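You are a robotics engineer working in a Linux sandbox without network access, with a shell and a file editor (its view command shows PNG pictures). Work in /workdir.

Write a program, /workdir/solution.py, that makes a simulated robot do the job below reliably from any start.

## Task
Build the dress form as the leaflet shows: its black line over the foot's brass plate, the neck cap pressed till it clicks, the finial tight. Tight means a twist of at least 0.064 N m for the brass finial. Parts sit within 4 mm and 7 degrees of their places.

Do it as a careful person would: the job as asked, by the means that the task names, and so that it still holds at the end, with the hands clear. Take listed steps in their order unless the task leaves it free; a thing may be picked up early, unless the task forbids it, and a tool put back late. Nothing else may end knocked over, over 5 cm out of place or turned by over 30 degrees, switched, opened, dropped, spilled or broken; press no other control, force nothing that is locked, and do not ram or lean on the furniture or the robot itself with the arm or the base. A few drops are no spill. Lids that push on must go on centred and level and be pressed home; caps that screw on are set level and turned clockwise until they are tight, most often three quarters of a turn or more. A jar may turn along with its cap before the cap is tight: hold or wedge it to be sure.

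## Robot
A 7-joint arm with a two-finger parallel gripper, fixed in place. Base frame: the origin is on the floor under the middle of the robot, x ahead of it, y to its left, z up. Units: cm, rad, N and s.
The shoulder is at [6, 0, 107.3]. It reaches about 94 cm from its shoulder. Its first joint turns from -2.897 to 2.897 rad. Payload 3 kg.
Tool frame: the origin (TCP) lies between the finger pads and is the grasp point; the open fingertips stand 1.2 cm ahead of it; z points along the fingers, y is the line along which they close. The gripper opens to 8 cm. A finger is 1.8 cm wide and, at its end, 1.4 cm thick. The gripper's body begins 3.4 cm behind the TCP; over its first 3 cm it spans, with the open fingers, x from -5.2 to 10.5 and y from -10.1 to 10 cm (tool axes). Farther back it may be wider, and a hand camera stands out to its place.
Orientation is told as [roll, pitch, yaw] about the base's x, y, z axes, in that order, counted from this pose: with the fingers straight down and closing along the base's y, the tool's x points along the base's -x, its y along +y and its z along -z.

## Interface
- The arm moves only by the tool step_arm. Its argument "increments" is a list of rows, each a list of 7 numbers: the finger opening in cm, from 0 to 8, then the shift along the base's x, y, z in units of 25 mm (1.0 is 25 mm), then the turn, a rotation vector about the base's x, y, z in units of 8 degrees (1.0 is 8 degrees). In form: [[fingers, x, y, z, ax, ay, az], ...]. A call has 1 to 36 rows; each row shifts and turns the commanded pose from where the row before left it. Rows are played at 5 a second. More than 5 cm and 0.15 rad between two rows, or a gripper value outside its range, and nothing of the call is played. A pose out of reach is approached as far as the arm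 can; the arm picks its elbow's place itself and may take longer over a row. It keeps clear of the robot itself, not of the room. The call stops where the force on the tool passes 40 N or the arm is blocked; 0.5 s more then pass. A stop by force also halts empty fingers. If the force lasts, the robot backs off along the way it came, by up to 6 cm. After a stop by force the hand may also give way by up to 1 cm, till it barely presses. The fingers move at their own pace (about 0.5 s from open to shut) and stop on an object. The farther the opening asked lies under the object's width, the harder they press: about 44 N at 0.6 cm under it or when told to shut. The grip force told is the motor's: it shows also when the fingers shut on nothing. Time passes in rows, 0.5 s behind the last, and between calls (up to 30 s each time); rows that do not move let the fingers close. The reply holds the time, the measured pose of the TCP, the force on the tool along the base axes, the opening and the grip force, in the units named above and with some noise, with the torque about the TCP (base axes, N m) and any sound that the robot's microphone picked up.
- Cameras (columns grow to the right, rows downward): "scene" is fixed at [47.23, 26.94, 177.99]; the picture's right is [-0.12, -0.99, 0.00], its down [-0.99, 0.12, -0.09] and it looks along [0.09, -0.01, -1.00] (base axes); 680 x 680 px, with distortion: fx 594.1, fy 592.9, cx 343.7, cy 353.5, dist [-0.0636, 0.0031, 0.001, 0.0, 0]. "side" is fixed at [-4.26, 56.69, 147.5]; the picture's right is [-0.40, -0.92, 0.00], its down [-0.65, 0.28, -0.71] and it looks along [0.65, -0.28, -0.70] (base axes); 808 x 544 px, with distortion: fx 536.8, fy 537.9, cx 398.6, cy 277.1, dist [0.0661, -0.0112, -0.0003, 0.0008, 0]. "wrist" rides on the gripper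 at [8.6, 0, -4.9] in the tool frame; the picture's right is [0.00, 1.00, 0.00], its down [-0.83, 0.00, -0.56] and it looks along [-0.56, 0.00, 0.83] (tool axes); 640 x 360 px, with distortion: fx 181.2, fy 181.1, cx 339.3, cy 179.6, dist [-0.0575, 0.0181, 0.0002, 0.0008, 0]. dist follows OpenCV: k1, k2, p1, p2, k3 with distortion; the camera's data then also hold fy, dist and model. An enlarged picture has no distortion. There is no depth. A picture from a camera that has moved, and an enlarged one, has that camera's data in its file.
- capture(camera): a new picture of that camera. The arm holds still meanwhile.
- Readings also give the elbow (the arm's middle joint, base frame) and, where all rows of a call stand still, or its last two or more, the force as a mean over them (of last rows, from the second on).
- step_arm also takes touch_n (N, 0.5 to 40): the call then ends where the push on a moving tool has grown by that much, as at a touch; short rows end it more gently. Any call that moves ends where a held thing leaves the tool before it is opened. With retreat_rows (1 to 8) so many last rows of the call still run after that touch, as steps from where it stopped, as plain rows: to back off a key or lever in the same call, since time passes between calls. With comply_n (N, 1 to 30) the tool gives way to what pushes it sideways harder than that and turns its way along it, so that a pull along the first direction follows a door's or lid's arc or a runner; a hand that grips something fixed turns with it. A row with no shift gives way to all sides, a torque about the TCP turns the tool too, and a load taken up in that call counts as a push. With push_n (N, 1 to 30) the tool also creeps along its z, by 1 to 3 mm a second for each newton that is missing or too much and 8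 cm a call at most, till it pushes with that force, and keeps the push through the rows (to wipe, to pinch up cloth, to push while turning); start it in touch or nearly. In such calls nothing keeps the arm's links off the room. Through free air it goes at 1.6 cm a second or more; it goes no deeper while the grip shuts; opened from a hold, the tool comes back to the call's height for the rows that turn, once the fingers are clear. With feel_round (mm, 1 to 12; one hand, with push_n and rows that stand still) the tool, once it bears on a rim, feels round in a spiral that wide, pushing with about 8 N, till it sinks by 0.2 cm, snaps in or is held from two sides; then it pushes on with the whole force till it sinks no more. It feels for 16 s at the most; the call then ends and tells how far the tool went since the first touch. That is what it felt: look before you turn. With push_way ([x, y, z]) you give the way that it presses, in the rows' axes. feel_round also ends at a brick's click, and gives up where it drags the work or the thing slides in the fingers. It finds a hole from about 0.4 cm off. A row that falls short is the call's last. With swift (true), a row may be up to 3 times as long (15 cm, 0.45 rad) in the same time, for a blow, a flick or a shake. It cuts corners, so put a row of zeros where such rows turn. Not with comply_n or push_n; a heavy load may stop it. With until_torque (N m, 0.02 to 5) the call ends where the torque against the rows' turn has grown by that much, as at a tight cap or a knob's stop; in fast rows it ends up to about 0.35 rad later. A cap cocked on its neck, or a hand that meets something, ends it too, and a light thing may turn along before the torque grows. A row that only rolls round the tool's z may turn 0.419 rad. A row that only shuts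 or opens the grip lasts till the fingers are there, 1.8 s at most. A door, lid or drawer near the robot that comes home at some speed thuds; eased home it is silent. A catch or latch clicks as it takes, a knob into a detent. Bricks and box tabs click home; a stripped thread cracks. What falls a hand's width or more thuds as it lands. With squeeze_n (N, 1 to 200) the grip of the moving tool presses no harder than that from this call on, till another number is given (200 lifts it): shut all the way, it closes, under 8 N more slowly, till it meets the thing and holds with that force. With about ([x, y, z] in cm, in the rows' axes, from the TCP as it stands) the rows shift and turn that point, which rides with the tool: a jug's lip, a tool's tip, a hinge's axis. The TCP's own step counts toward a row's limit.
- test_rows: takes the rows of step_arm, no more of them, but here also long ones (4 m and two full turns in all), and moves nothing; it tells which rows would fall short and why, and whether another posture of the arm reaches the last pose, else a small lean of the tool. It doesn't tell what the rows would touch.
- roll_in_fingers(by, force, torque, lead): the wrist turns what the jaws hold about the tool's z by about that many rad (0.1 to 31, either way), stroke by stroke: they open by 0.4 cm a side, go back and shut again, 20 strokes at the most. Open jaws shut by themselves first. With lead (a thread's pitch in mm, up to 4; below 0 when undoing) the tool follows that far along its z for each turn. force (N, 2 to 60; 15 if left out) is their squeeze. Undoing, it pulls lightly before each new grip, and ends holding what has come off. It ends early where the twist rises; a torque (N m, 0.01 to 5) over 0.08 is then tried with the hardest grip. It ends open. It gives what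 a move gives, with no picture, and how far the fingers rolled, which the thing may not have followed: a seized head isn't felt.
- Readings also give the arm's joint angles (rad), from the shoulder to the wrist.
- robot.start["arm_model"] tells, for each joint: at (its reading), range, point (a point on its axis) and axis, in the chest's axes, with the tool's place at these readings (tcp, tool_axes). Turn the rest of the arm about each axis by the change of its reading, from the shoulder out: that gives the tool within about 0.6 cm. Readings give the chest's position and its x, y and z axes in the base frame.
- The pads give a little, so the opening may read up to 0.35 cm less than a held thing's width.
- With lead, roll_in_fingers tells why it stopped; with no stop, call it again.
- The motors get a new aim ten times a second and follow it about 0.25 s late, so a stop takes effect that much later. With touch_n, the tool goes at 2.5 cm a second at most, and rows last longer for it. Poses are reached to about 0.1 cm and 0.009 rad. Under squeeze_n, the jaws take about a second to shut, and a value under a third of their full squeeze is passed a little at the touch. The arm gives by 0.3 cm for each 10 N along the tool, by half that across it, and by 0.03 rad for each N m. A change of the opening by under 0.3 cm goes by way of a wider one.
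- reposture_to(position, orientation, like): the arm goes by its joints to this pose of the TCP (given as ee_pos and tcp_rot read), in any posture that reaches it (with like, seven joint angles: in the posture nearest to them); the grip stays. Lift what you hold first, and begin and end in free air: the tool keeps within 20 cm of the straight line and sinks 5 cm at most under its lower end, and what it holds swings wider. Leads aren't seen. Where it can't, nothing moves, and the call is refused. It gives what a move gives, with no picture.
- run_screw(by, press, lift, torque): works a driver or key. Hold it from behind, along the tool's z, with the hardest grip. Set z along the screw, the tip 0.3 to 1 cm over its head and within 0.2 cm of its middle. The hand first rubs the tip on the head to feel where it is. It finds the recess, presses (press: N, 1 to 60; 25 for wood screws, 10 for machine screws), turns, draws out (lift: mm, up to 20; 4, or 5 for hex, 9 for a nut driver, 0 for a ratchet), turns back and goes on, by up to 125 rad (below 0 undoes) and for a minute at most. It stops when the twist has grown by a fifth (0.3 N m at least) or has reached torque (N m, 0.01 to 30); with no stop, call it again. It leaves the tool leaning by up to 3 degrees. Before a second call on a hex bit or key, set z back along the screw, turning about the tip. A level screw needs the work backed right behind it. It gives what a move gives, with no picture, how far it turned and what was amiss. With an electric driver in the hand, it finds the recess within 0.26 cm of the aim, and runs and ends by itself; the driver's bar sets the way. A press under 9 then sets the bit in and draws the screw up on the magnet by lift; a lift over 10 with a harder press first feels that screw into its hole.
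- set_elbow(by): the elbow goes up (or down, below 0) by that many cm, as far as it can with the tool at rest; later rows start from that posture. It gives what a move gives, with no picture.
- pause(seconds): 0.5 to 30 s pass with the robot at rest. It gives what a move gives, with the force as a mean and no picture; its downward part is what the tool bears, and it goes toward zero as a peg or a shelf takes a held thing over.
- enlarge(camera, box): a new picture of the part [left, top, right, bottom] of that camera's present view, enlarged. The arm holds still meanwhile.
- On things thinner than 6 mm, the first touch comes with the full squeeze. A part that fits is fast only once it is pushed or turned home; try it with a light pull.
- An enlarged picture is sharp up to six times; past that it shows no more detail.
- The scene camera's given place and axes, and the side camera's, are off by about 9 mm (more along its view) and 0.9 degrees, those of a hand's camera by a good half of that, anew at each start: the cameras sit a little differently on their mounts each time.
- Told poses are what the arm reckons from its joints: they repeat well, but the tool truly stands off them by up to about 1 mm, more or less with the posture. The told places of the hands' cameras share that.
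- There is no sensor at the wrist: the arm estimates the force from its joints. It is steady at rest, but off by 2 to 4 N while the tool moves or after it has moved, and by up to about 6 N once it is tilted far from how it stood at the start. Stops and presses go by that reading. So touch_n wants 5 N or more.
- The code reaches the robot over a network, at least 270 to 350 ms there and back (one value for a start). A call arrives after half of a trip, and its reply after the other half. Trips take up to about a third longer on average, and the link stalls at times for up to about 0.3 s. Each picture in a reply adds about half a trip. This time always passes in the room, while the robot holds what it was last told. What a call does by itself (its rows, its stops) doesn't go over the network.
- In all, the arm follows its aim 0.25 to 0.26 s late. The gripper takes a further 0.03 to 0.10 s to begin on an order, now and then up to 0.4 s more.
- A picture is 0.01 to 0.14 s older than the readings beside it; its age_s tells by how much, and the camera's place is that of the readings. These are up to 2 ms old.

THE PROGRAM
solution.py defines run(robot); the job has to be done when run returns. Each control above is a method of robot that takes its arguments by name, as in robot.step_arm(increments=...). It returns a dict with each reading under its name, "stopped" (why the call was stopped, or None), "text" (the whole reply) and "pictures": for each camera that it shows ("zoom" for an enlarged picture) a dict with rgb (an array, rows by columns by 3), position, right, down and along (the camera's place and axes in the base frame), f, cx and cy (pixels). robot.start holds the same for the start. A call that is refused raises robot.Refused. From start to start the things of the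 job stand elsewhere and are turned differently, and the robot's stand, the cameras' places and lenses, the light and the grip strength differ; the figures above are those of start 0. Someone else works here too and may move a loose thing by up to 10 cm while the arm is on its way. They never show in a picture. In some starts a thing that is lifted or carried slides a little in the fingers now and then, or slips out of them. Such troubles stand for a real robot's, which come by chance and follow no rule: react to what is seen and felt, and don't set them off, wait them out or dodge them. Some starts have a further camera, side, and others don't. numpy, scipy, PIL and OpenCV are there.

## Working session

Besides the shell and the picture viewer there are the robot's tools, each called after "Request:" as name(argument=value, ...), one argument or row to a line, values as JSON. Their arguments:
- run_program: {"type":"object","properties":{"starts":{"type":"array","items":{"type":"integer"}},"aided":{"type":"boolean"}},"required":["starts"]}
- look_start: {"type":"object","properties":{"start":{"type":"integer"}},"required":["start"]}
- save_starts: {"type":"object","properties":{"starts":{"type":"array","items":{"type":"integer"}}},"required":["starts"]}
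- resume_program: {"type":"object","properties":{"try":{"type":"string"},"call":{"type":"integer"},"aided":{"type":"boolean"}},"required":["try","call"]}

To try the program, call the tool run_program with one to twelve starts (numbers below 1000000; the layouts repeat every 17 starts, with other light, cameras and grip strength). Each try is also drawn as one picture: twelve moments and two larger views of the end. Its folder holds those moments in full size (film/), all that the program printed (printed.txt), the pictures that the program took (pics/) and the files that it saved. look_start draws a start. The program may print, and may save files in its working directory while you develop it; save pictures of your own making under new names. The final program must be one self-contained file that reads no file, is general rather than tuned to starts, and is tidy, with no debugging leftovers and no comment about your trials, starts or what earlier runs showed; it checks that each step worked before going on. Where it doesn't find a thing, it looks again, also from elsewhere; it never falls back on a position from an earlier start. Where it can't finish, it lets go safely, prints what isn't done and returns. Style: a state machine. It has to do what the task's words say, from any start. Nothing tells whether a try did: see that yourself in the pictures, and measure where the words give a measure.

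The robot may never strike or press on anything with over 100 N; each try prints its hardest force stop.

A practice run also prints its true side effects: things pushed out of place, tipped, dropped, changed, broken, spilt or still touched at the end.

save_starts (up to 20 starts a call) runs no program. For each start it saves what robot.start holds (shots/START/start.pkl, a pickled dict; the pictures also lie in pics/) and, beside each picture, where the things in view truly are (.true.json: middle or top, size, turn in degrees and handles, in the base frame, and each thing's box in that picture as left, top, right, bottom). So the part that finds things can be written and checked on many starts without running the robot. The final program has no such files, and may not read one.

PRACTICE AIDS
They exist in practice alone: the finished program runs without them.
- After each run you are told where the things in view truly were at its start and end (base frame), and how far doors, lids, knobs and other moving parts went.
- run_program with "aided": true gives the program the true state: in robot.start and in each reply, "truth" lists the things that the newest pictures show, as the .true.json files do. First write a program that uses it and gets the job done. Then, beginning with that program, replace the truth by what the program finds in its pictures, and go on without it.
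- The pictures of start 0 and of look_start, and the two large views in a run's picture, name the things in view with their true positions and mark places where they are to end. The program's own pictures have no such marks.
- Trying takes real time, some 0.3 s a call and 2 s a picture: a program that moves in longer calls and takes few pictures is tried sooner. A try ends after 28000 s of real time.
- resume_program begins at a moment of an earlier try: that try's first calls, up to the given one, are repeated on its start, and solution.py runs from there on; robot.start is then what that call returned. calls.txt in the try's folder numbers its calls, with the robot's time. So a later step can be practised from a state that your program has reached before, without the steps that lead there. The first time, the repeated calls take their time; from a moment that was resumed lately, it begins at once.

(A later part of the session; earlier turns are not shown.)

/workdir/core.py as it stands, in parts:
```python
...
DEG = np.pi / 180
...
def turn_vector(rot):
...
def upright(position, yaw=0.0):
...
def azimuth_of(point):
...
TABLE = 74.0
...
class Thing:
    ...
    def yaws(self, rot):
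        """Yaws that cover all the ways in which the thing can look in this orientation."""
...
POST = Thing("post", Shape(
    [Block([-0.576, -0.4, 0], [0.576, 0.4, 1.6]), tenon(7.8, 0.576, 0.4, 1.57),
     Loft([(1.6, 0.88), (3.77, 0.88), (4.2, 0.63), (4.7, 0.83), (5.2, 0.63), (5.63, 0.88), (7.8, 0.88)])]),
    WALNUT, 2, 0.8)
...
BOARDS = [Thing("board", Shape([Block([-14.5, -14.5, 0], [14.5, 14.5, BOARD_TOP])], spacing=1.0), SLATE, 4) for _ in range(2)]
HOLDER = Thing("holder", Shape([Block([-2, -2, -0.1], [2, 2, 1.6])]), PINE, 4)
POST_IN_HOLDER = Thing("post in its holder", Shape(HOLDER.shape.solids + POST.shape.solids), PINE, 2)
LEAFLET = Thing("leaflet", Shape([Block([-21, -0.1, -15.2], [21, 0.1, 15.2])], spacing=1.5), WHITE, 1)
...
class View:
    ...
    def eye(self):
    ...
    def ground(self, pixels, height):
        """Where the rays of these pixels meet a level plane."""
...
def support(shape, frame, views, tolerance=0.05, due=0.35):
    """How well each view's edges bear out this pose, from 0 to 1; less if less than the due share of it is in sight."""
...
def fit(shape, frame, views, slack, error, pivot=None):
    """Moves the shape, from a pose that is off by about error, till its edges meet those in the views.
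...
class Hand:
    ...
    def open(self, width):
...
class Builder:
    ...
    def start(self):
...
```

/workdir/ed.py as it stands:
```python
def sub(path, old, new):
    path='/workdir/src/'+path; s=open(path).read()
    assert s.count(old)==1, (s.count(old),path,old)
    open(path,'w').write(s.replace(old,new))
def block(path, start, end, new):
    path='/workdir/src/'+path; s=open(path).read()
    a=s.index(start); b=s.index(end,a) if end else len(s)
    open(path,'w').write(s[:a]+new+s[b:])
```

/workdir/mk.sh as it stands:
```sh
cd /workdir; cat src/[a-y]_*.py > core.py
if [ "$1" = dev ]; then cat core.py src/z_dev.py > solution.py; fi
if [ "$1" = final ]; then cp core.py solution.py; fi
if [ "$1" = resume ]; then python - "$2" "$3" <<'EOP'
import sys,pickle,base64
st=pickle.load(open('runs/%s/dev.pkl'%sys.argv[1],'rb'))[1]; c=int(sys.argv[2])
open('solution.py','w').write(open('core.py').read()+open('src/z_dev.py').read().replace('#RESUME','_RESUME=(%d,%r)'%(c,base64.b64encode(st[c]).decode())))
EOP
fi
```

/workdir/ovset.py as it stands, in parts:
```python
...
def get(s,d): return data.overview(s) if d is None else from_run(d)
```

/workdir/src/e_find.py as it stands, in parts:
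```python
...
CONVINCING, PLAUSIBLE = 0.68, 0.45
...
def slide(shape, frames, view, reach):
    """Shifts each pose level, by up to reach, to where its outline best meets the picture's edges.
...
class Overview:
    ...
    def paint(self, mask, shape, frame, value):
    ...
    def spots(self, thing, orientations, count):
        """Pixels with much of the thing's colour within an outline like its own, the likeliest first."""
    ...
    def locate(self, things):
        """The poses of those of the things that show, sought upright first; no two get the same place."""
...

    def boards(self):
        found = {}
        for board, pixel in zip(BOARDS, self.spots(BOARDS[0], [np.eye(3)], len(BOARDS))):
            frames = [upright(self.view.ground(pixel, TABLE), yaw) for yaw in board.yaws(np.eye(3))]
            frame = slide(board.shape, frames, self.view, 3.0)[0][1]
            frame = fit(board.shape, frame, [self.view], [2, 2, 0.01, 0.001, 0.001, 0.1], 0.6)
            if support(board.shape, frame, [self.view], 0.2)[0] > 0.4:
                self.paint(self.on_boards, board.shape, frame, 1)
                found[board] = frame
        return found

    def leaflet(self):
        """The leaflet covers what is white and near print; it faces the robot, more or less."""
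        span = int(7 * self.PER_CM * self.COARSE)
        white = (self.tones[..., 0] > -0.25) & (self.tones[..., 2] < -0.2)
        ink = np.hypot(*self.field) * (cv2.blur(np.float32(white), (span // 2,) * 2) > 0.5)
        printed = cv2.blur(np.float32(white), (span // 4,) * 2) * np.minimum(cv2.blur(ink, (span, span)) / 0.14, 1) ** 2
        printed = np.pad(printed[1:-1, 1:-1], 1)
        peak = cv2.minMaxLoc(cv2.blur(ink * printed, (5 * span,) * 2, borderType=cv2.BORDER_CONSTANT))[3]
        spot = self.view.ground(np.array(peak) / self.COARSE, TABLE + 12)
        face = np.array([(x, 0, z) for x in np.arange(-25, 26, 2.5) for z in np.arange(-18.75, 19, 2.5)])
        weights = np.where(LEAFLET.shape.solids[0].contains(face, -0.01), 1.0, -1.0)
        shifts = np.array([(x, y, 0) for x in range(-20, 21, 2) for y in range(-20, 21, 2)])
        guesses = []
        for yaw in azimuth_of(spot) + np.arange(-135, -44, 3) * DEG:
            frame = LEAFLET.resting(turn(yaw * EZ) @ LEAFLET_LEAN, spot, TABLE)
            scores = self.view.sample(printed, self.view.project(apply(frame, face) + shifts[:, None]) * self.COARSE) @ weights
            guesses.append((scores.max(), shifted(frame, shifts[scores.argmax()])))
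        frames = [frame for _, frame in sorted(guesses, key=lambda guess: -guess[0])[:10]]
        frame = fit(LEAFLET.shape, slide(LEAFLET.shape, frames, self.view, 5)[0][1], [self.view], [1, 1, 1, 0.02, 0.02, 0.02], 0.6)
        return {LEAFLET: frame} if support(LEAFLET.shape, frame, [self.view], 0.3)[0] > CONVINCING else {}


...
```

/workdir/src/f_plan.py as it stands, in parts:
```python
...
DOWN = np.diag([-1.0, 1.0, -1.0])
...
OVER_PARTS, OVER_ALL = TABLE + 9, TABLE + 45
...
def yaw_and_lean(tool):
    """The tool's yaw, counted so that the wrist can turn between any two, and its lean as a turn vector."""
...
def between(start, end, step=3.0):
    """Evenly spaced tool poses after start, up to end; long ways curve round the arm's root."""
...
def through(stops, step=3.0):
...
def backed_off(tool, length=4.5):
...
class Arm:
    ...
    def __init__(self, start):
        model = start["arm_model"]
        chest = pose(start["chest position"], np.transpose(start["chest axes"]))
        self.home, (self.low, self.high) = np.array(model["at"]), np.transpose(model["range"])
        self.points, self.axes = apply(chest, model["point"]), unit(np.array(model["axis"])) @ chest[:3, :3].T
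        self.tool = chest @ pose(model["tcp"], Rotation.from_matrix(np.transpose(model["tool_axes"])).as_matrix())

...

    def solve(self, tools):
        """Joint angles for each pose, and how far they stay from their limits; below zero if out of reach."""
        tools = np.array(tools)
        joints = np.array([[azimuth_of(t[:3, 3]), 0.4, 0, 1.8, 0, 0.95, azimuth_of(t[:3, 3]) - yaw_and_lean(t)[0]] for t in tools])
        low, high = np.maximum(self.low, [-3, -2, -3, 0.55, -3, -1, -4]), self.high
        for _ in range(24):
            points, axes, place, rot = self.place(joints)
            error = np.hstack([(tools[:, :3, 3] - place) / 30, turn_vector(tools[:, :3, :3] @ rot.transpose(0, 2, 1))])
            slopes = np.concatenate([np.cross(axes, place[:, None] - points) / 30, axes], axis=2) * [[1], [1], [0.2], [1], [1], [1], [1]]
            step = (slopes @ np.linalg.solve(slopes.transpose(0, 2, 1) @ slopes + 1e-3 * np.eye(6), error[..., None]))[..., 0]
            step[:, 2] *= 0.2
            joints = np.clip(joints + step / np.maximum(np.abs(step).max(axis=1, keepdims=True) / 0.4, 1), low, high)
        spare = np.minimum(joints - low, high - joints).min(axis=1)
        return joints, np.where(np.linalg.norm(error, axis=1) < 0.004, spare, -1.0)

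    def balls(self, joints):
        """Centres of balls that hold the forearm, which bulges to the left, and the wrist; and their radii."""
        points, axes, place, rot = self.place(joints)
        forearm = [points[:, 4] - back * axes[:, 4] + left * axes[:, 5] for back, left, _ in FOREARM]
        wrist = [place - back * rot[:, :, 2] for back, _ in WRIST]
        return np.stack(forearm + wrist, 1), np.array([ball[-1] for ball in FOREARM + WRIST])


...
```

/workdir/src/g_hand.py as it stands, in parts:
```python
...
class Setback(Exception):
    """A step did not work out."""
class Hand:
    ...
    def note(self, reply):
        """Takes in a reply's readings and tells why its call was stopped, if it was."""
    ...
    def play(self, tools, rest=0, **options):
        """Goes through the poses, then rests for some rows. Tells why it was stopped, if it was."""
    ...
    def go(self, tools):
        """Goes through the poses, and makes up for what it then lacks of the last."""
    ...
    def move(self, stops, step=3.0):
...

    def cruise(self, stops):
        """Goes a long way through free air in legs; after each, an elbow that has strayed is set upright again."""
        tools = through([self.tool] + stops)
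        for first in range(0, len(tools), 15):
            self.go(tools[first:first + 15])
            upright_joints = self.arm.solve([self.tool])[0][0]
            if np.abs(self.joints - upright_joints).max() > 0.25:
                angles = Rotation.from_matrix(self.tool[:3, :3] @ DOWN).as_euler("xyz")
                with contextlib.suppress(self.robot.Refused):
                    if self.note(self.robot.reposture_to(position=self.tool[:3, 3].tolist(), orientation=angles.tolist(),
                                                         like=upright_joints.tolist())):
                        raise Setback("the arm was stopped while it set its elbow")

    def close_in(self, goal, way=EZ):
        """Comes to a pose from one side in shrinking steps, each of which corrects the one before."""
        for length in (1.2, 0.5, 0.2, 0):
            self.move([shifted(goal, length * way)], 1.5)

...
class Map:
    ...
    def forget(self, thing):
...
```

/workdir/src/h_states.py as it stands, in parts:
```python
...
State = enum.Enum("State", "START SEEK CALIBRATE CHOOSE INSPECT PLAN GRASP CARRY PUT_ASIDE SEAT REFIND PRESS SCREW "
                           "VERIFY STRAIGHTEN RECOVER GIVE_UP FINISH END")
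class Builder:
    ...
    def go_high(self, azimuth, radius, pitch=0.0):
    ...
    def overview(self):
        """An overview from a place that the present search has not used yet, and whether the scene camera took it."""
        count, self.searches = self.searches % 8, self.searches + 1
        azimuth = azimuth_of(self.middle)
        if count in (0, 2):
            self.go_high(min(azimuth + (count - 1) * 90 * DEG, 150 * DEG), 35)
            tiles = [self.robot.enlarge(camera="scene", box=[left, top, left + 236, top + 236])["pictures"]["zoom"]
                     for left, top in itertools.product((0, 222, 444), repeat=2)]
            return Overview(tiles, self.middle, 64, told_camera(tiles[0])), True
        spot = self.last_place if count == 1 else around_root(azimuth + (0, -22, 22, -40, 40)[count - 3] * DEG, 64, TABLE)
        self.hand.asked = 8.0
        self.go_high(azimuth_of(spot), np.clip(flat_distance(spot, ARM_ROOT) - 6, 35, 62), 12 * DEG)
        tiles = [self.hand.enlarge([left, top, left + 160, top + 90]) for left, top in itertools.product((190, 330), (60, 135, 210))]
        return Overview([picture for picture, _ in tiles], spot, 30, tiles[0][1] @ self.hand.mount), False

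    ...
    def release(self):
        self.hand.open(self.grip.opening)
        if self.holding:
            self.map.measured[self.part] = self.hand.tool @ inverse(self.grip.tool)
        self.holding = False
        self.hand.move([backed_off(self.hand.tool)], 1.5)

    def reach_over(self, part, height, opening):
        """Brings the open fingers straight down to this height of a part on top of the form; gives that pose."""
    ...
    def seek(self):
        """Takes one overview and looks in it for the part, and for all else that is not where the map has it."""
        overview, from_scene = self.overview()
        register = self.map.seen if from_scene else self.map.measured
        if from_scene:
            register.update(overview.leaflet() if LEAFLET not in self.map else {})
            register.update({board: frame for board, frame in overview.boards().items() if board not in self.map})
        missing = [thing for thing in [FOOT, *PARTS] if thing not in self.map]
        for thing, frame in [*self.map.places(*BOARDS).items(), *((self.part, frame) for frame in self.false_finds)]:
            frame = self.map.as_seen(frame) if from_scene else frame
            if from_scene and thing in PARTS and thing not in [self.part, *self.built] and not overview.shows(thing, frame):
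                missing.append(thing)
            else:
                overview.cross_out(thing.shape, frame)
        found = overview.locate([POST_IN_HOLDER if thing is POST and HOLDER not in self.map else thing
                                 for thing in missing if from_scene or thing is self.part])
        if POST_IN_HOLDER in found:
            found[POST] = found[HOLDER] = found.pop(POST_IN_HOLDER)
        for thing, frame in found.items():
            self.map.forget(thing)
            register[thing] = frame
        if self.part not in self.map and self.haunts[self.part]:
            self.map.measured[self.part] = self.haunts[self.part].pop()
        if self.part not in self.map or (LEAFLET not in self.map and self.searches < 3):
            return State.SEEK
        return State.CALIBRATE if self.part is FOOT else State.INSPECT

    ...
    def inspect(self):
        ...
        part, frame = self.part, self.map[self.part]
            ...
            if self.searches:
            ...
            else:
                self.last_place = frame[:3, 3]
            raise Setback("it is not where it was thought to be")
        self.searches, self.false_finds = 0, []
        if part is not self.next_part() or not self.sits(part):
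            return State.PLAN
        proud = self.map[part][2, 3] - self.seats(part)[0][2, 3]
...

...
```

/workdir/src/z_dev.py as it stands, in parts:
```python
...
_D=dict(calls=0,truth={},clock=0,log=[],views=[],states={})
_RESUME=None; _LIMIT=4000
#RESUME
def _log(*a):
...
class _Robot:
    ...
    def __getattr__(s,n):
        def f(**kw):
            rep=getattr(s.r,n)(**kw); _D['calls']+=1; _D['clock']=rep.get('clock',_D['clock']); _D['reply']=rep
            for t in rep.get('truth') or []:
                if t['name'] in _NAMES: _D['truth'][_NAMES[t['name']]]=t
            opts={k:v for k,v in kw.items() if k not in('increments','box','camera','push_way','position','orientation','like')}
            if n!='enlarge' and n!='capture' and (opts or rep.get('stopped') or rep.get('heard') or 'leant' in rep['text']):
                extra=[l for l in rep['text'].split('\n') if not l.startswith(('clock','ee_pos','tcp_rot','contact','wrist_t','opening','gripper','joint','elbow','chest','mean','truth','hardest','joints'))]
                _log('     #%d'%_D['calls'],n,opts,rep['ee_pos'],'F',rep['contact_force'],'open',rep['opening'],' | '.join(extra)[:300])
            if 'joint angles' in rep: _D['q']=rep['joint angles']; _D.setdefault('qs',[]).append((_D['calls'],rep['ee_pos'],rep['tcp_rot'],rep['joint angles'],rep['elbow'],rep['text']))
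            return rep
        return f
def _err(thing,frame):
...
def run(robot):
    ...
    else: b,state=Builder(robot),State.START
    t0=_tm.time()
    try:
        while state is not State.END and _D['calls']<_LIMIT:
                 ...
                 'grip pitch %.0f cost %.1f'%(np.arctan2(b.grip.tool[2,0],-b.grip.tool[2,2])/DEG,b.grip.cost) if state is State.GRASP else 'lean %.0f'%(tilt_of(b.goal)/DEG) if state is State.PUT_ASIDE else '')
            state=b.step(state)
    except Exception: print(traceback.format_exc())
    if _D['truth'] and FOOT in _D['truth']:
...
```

```bash
cd /workdir && cp -r src src_bak2 && cat > e1.py <<'EOF'
from ed import *
block('f_plan.py','    def solve(self, tools):','    def balls(self',
'''    def nearer(self, joints, tools, elbow=1.0):
        """Rows of joint angles after the least change towards the poses, and what they lacked of them before.

        elbow is the share of its due that the joint which swings the elbow takes on.
        """
        points, axes, place, rot = self.place(joints)
        error = np.hstack([(tools[:, :3, 3] - place) / 30, turn_vector(tools[:, :3, :3] @ rot.transpose(0, 2, 1))])
        shares = np.array([1, 1, elbow, 1, 1, 1, 1])
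        slopes = np.concatenate([np.cross(axes, place[:, None] - points) / 30, axes], axis=2) * shares[:, None]
        step = shares * (slopes @ np.linalg.solve(slopes.transpose(0, 2, 1) @ slopes + 1e-3 * np.eye(6), error[..., None]))[..., 0]
        step /= np.maximum(np.abs(step).max(axis=1, keepdims=True) / 0.4, 1)
        return np.clip(joints + step, self.low, self.high), np.linalg.norm(error, axis=1)

    def solve(self, tools):
        """Joint angles for each pose, and how far they stay from their limits; below zero if out of reach."""
        tools = np.array(tools)
        joints = np.array([[azimuth_of(t[:3, 3]), 0.4, 0, 1.8, 0, 0.95, azimuth_of(t[:3, 3]) - yaw_and_lean(t)[0]] for t in tools])
        for _ in range(24):
            joints, error = self.nearer(joints, tools, 0.2)
        spare = np.minimum(joints - self.low, self.high - joints).min(axis=1)
        return joints, np.where(error < 0.004, spare, -1.0)

    def rows_upright(self, joints, tools):
        """Through how many of the poses the arm goes from these joint angles till its elbow has strayed too far."""
        joints = np.array([joints])
        for count, (tool, upright_joints) in enumerate(zip(tools, self.solve(tools)[0])):
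            for _ in range(3):
                joints = self.nearer(joints, tool[None])[0]
            if np.abs(joints - upright_joints).max() > 0.3:
                return count
        return len(tools)

''')
sub('f_plan.py','''        self.home, (self.low, self.high) = np.array(model["at"]), np.transpose(model["range"])
''','''        self.home, (low, self.high) = np.array(model["at"]), np.transpose(model["range"])
        self.low = np.maximum(low, [-3, -2, -3, 0.55, -3, -1, -4])
''')
block('g_hand.py','    def cruise(self, stops):','    def close_in(',
'''    def cruise(self, stops):
        """Goes through free air. The arm lets its elbow stray, so it goes in legs and sets the elbow upright between them."""
        tools = through([self.tool] + stops)
        while tools:
            count = max(self.arm.rows_upright(self.joints, tools), 1)
            self.go(tools[:count])
            tools = tools[count:]
            upright_joints = self.arm.solve([self.tool])[0][0]
            if np.abs(self.joints - upright_joints).max() > (0.1 if tools else 0.2):
                angles = Rotation.from_matrix(self.tool[:3, :3] @ DOWN).as_euler("xyz")
                with contextlib.suppress(self.robot.Refused):
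                    if self.note(self.robot.reposture_to(position=self.tool[:3, 3].tolist(), orientation=angles.tolist(),
                                                         like=upright_joints.tolist())):
                        raise Setback("the arm was stopped while it set its elbow")

''')
sub('e_find.py','''[self.view], 0.3)[0] > CONVINCING else {}''','''[self.view], 0.3)[0] > 0.6 else {}''')
block('e_find.py','    def boards(self):','    def leaflet(',
'''    def boards(self):
        frames = []
        for pixel in self.spots(BOARDS[0], [np.eye(3)], 6):
            guesses = [upright(self.view.ground(pixel, TABLE), yaw) for yaw in BOARDS[0].yaws(np.eye(3))]
            frame = slide(BOARDS[0].shape, guesses, self.view, 3.0)[0][1]
            frame = fit(BOARDS[0].shape, frame, [self.view], [2, 2, 0.01, 0.001, 0.001, 0.1], 0.6)
            if support(BOARDS[0].shape, frame, [self.view], 0.2)[0] > 0.4:
                self.paint(self.on_boards, BOARDS[0].shape, frame, 1)
                frames.append(frame)
            if len(frames) == len(BOARDS):
                break
        return dict(zip(BOARDS, frames))

''')
sub('h_states.py','''            self.go_high(min(azimuth + (count - 1) * 90 * DEG, 150 * DEG), 35)
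''','''            self.go_high(azimuth - (90 - 12 * count) * DEG, 35)
''')
sub('h_states.py','''        if from_scene:
            register.update(overview.leaflet() if LEAFLET not in self.map else {})
            register.update({board: frame for board, frame in overview.boards().items() if board not in self.map})
''','''        if from_scene:
            register.update(overview.leaflet())
            boards = overview.boards()
            register.update(boards if len(boards) >= sum(board in self.map for board in BOARDS) else {})
''')
sub('h_states.py','''        found = overview.locate([POST_IN_HOLDER if thing is POST and HOLDER not in self.map else thing
                                 for thing in missing if from_scene or thing is self.part])
        if POST_IN_HOLDER in found:
            found[POST] = found[HOLDER] = found.pop(POST_IN_HOLDER)
''','''        with_holder = HOLDER not in self.map and self.searches <= 3
        found = overview.locate([POST_IN_HOLDER if thing is POST and with_holder else thing
                                 for thing in missing if from_scene or thing is self.part])
        if POST_IN_HOLDER in found:
            found[POST] = found.pop(POST_IN_HOLDER)
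        if POST in found and not self.haunts[POST]:
            found[HOLDER] = found[POST]
''')
sub('h_states.py','''            else:
                self.last_place = frame[:3, 3]
            raise Setback("it is not where it was thought to be")''','''            else:
                self.last_place = frame[:3, 3]
            if part is POST and not self.haunts[POST]:
                self.map.forget(HOLDER)
            raise Setback("it is not where it was thought to be")''')
sub('h_states.py','''        self.hand.move([backed_off(self.hand.tool)], 1.5)
        return State.CHOOSE
''','''        if self.hand.tool[2, 3] < OVER_ALL - 1:
            self.hand.play(between(self.hand.tool, backed_off(self.hand.tool), 1.5))
        return State.CHOOSE
''')
EOF
python e1.py && sh mk.sh dev && cat ovset.py t20.py t16.py t18.py
```

```text
from data import *
import data
W=pickle.load(open('worlds.pkl','rb'))
def from_run(d):
    c=json.load(open(d+'/pics/000_scene.json')); P=np.array(c['position']);a=np.array(c['along']); mid=P+a*(74-P[2])/a[2]
    fn=sorted(glob.glob(d+'/overview_*.jpg'),key=lambda f:int(f.split('_')[-1][:-4]))[0]
    rgb=cv2.imread(fn)[:,:,::-1].copy(); down=pose(P,np.column_stack([-EY,-EX,-EZ])); f=14*(P[2]-TABLE)
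    cx,cy=rgb.shape[0]/2-14*(mid-P)@down[:3,:2]
    return Overview([dict(rgb=rgb,f=f,cx=cx,cy=cy)],mid,64,down)
def sources():
    out=[(s,None) for s in sorted(RUNS)]
    for d in sorted(glob.glob('runs/01[78]_start*')+glob.glob('runs/0[2-9]*_start*')):
        if glob.glob(d+'/overview_13.jpg') or glob.glob(d+'/overview_1[1-5].jpg'): out.append((int(d.split('start')[1]),d))
    return out
def get(s,d): return data.overview(s) if d is None else from_run(d)
from ovset import *
import time
np.set_printoptions(precision=1,suppress=True)
for s,d in sources():
    o=get(s,d); t=time.time(); r=o.leaflet().get(LEAFLET); T=W[s%17]['leaflet']
    print(s,None if r is None else '%.1f/%d/%.2f'%(np.linalg.norm((r-T)[:3,3]),round(wrap(yaw_of(r)-yaw_of(T))/DEG),support(LEAFLET.shape,r,[o.view],0.3)[0]),'b',[ '%.1f'%min(flat_distance(f[:3,3],B[:3,3]) for B in W[s%17]['boards']) for f in o.boards().values()],end=' ; ')
print(time.time()-t)
from t12 import *
import sys,types
rng=np.random.default_rng(int(sys.argv[1]))
for p in PARTS: print(p.name,[int(tilt_of(r)/DEG) for r in p.lying()],end='; ')
print()
def settle(p,g):
    c=p.shape.cloud-p.shape.cloud.mean(0); rot=g[:3,:3]
    for _ in range(200):
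        cands=[rot]+[turn(2*DEG*heading(a))@rot for a in np.arange(12)*np.pi/6]
        h=[-(c@r[2]).min() for r in cands]; i=int(np.argmin(h))
        if i==0: break
        rot=cands[i]
    if tilt_of(rot)<5*DEG: rot=turn(yaw_of(rot)*EZ)
    return p.resting(rot,apply(g,p.shape.middle),TABLE+BOARD_TOP)
cases=[(p,r) for p in PARTS for r in p.lying()]
for p,rot in cases:
  line=[]
  for rep in range(int(sys.argv[2])):
    k=int(rng.integers(17)); pl=world(k); F=pl[FOOT]
    b=Builder.__new__(Builder); b.hand=types.SimpleNamespace(arm=arm); b.map=Map(); b.built=[FOOT]; b.awkward=[]; b.failed_grips=[]; b.part=p
    for q in PARTS[:PARTS.index(p)]: pl[q]=F@upright([0,0,q.seat]); b.built.append(q)
    src=pl.pop(p)[:3,3]
    for _ in range(100):
        u=rng.random(); spot=src*u+F[:3,3]*(1-u)+rng.normal(0,3,3)
        onb=any((np.abs(apply(inverse(pl[B]),spot)[:2])<14.5).all() for B in BOARDS)
        fr=p.resting(turn(rng.random()*7*EZ)@rot,spot,TABLE+BOARD_TOP*onb)
        if Room(arm,{t:f for t,f in pl.items() if t not in BOARDS}).tree.query(apply(fr,p.shape.cloud))[0].min()>0.5: break
    b.map.measured=dict(pl); out=''; t0=time.time(); b.map.measured[p]=fr
    for it in range(6):
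        b.staging=bool(b.awkward); b.part=b.awkward[0] if b.staging else p
        s=b.plan()
        if s is not State.GRASP:
            out+='N '
            if not b.awkward: out+='FAIL(r%.0f)'%flat_distance(spot,ARM_ROOT); break
            continue
        g=b.grip; pitch=np.arctan2(g.tool[2,0],-g.tool[2,2])/DEG
        if not b.staging: out+='seat%.0f'%pitch; break
        q=b.part; b.map.forget(q)
        c,goal=best_release(b.room(),g,b.goals_for(q,True)(g)); b.map.measured[q]=settle(q,goal)
        out+='%sg%.0f/l%.0f>%.0f '%('' if q is p else '['+q.name[:4]+']',pitch,tilt_of(goal)/DEG,tilt_of(b.map[q])/DEG); b.awkward=[]
    line.append(out+'(%.0fs)'%(time.time()-t0))
  print(p.name[:5],int(tilt_of(rot)/DEG),np.round(rot[2],1),' | '.join(line),flush=True)
from t12 import *
import sys,types
rng=np.random.default_rng(int(sys.argv[1]))
def case(p,rot):
    k=int(rng.integers(17)); pl=world(k); F=pl[FOOT]
    b=Builder.__new__(Builder); b.hand=types.SimpleNamespace(arm=arm); b.map=Map(); b.built=[FOOT]; b.awkward=[]; b.failed_grips=[]; b.part=p
    for q in PARTS[:PARTS.index(p)]: pl[q]=F@upright([0,0,q.seat]); b.built.append(q)
    src=pl.pop(p)[:3,3]
    for _ in range(100):
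        u=rng.random(); spot=src*u+F[:3,3]*(1-u)+rng.normal(0,3,3)
        onb=any((np.abs(apply(inverse(pl[B]),spot)[:2])<14.5).all() for B in BOARDS)
        fr=p.resting(turn(rng.random()*7*EZ)@rot,spot,TABLE+BOARD_TOP*onb)
        if Room(arm,{t:f for t,f in pl.items() if t not in BOARDS}).tree.query(apply(fr,p.shape.cloud))[0].min()>0.5: break
    b.map.measured=dict(pl); room=b.room(); b.map.measured[p]=fr
    gs=sorted(grips_of(p,fr),key=lambda g:g.cost); out=[]
    for g in gs[:5]:
        load=apply(inverse(g.tool),p.shape.cloud); t=fr@g.tool
        gaps,j,spare=room.gaps([t,backed_off(t),cleared(backed_off(t)),cleared(t,load)],g.opening)
        out.append('p%.0f gap%.2f sp%.2f seat %.1f stage %.1f'%(np.arctan2(g.tool[2,0],-g.tool[2,2])/DEG,gaps.min(),spare.min(),best_release(room,g,b.seats(p))[0],best_release(room,g,b.goals_for(p,True)(g))[0]))
    print(p.name[:5],k,'onb',onb,'dform %.0f'%flat_distance(spot,F[:3,3]),'r %.0f'%flat_distance(spot,ARM_ROOT),len(gs),len(b.spare_spots(p)),' | '.join(out))
for p,i in ((CAP,0),(POST,1),(HIP,1),(WAIST,3)):
    for _ in range(6): case(p,p.lying()[i])
```

```bash
cd /workdir && python - <<'EOF'
from ed import *
sub('z_dev.py','''        def f(**kw):
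            rep=getattr(s.r,n)(**kw); _D['calls']+=1;''','''        def f(**kw):
            slip=False
            if n=='step_arm' and _D.get('drop') is not None:
                rows=kw['increments']; k=_D['drop']
                if k<len(rows)-1:
                    rows=rows[:k+3][:30]; rows=rows+[[0.]*7]*(k+3-len(rows))
                    kw['increments']=rows[:k]+[[min(_D['width']+1.2,8)]+r[1:] for r in rows[k:]]+[[min(_D['width']+1.2,8)]+[0.]*6]*2+[[0.]*7]*5; slip=True; _D['drop']=None
                else: _D['drop']=k-(len(rows)-1)
            rep=getattr(s.r,n)(**kw)
            if slip: rep=dict(rep,stopped='FORCED DROP'); _log('FORCED DROP')
            _D['calls']+=1;''')
sub('z_dev.py','''            state=b.step(state)
''','''            _D['drop']=None
            if state is State.CARRY and b.visits[state,b.part]==0 and b.holding and _rng.random()<_DROPS.get(b.part.name[:3],0): _D['drop']=int(_rng.integers(0,9)); _D['width']=b.grip.width
            state=b.step(state)
''')
sub('z_dev.py','''    t0=_tm.time()
''','''    t0=_tm.time(); _rng=np.random.default_rng(int(abs(robot.start['pictures']['scene']['position'][0])*100) if not _RESUME else 0)
''')
sub('z_dev.py','''_RESUME=None; _LIMIT=4000
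''','''_RESUME=None; _LIMIT=1100; _DROPS={}
#DROPS
''')
s=open('mk.sh').read()
s+='''if [ "$1" = drops ]; then cat core.py src/z_dev.py | sed "s/^#DROPS/_DROPS=$2/" > solution.py; fi
'''
open('mk.sh','w').write(s)
EOF
sh mk.sh drops "dict(pin=0.15,pos=0.35,ova=0.3,hip=0.4,wai=0.4,bus=0.4,sho=0.4,nec=0.5,fin=0.6)"; grep -n "^_DROPS" solution.py; python -c "import solution"; timeout 500 python t20.py
```

```text
1776:_DROPS=dict(pin=0.15,pos=0.35,ova=0.3,hip=0.4,wai=0.4,bus=0.4,sho=0.4,nec=0.5,fin=0.6)
102 1.1/0/0.94 b ['1.1', '1.1'] ; 103 3.7/-3/0.75 b ['3.3', '3.3'] ; 104 0.4/1/0.91 b ['0.5', '0.5'] ; 105 1.0/0/0.95 b ['1.0', '1.0'] ; 106 2.3/0/0.96 b ['2.3', '2.3'] ; 107 0.5/0/0.94 b ['0.5', '0.5'] ; 108 1.6/1/0.96 b ['1.6', '1.6'] ; 109 1.7/0/0.96 b ['1.7', '1.7'] ; 110 0.9/0/0.92 b ['0.9', '0.9'] ; 111 1.3/0/0.95 b ['1.3', '1.3'] ; 112 1.4/0/0.90 b ['1.4', '1.4'] ; 113 3.6/0/0.95 b ['3.6', '3.6'] ; 114 2.2/0/0.93 b ['2.2', '2.2'] ; 115 1.0/1/0.94 b ['1.1', '1.1'] ; 116 1.1/0/0.95 b ['1.2', '1.2'] ; 117 0.6/0/0.96 b ['0.6', '0.6'] ; 118 1.7/0/0.95 b ['1.7', '1.7'] ; 119 1.2/0/0.93 b ['1.2', '1.1'] ; 120 1.9/-2/0.95 b ['1.2', '2.4'] ; 121 1.5/1/0.94 b ['1.6', '1.1'] ; 122 2.8/-1/0.90 b ['2.3', '3.5'] ; 123 3.2/0/0.81 b ['4.6', '4.6'] ; 125 1.9/0/0.88 b ['0.8', '1.3'] ; 127 0.8/0/0.96 b ['0.5', '0.9'] ; 132 1.9/0/0.94 b ['0.6', '1.0'] ; 134 2.9/0/0.70 b ['3.1', '3.3'] ; 135 1.7/1/0.95 b ['1.1', '0.5'] ; 136 2.5/1/0.94 b ['2.6', '2.1'] ; 137 2.5/0/0.95 b ['2.3', '2.6'] ; 139 1.1/0/0.90 b ['1.4', '0.6'] ; 141 2.3/0/0.96 b ['2.6', '1.6'] ; 143 0.9/1/0.94 b ['1.2', '0.8'] ; 144 2.0/3/0.80 b ['2.9', '0.8'] ; 145 1.6/-1/0.93 b ['0.4', '0.6'] ; 146 1.5/-1/0.94 b ['0.1', '1.5'] ; 147 2.4/-1/0.90 b ['1.4', '2.5'] ; 148 1.5/0/0.93 b ['2.3', '1.3'] ; 150 1.6/0/0.97 b ['1.9', '1.3']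 ; 152 0.9/0/0.93 b ['0.4', '0.9'] ; 1.9089784622192383
```

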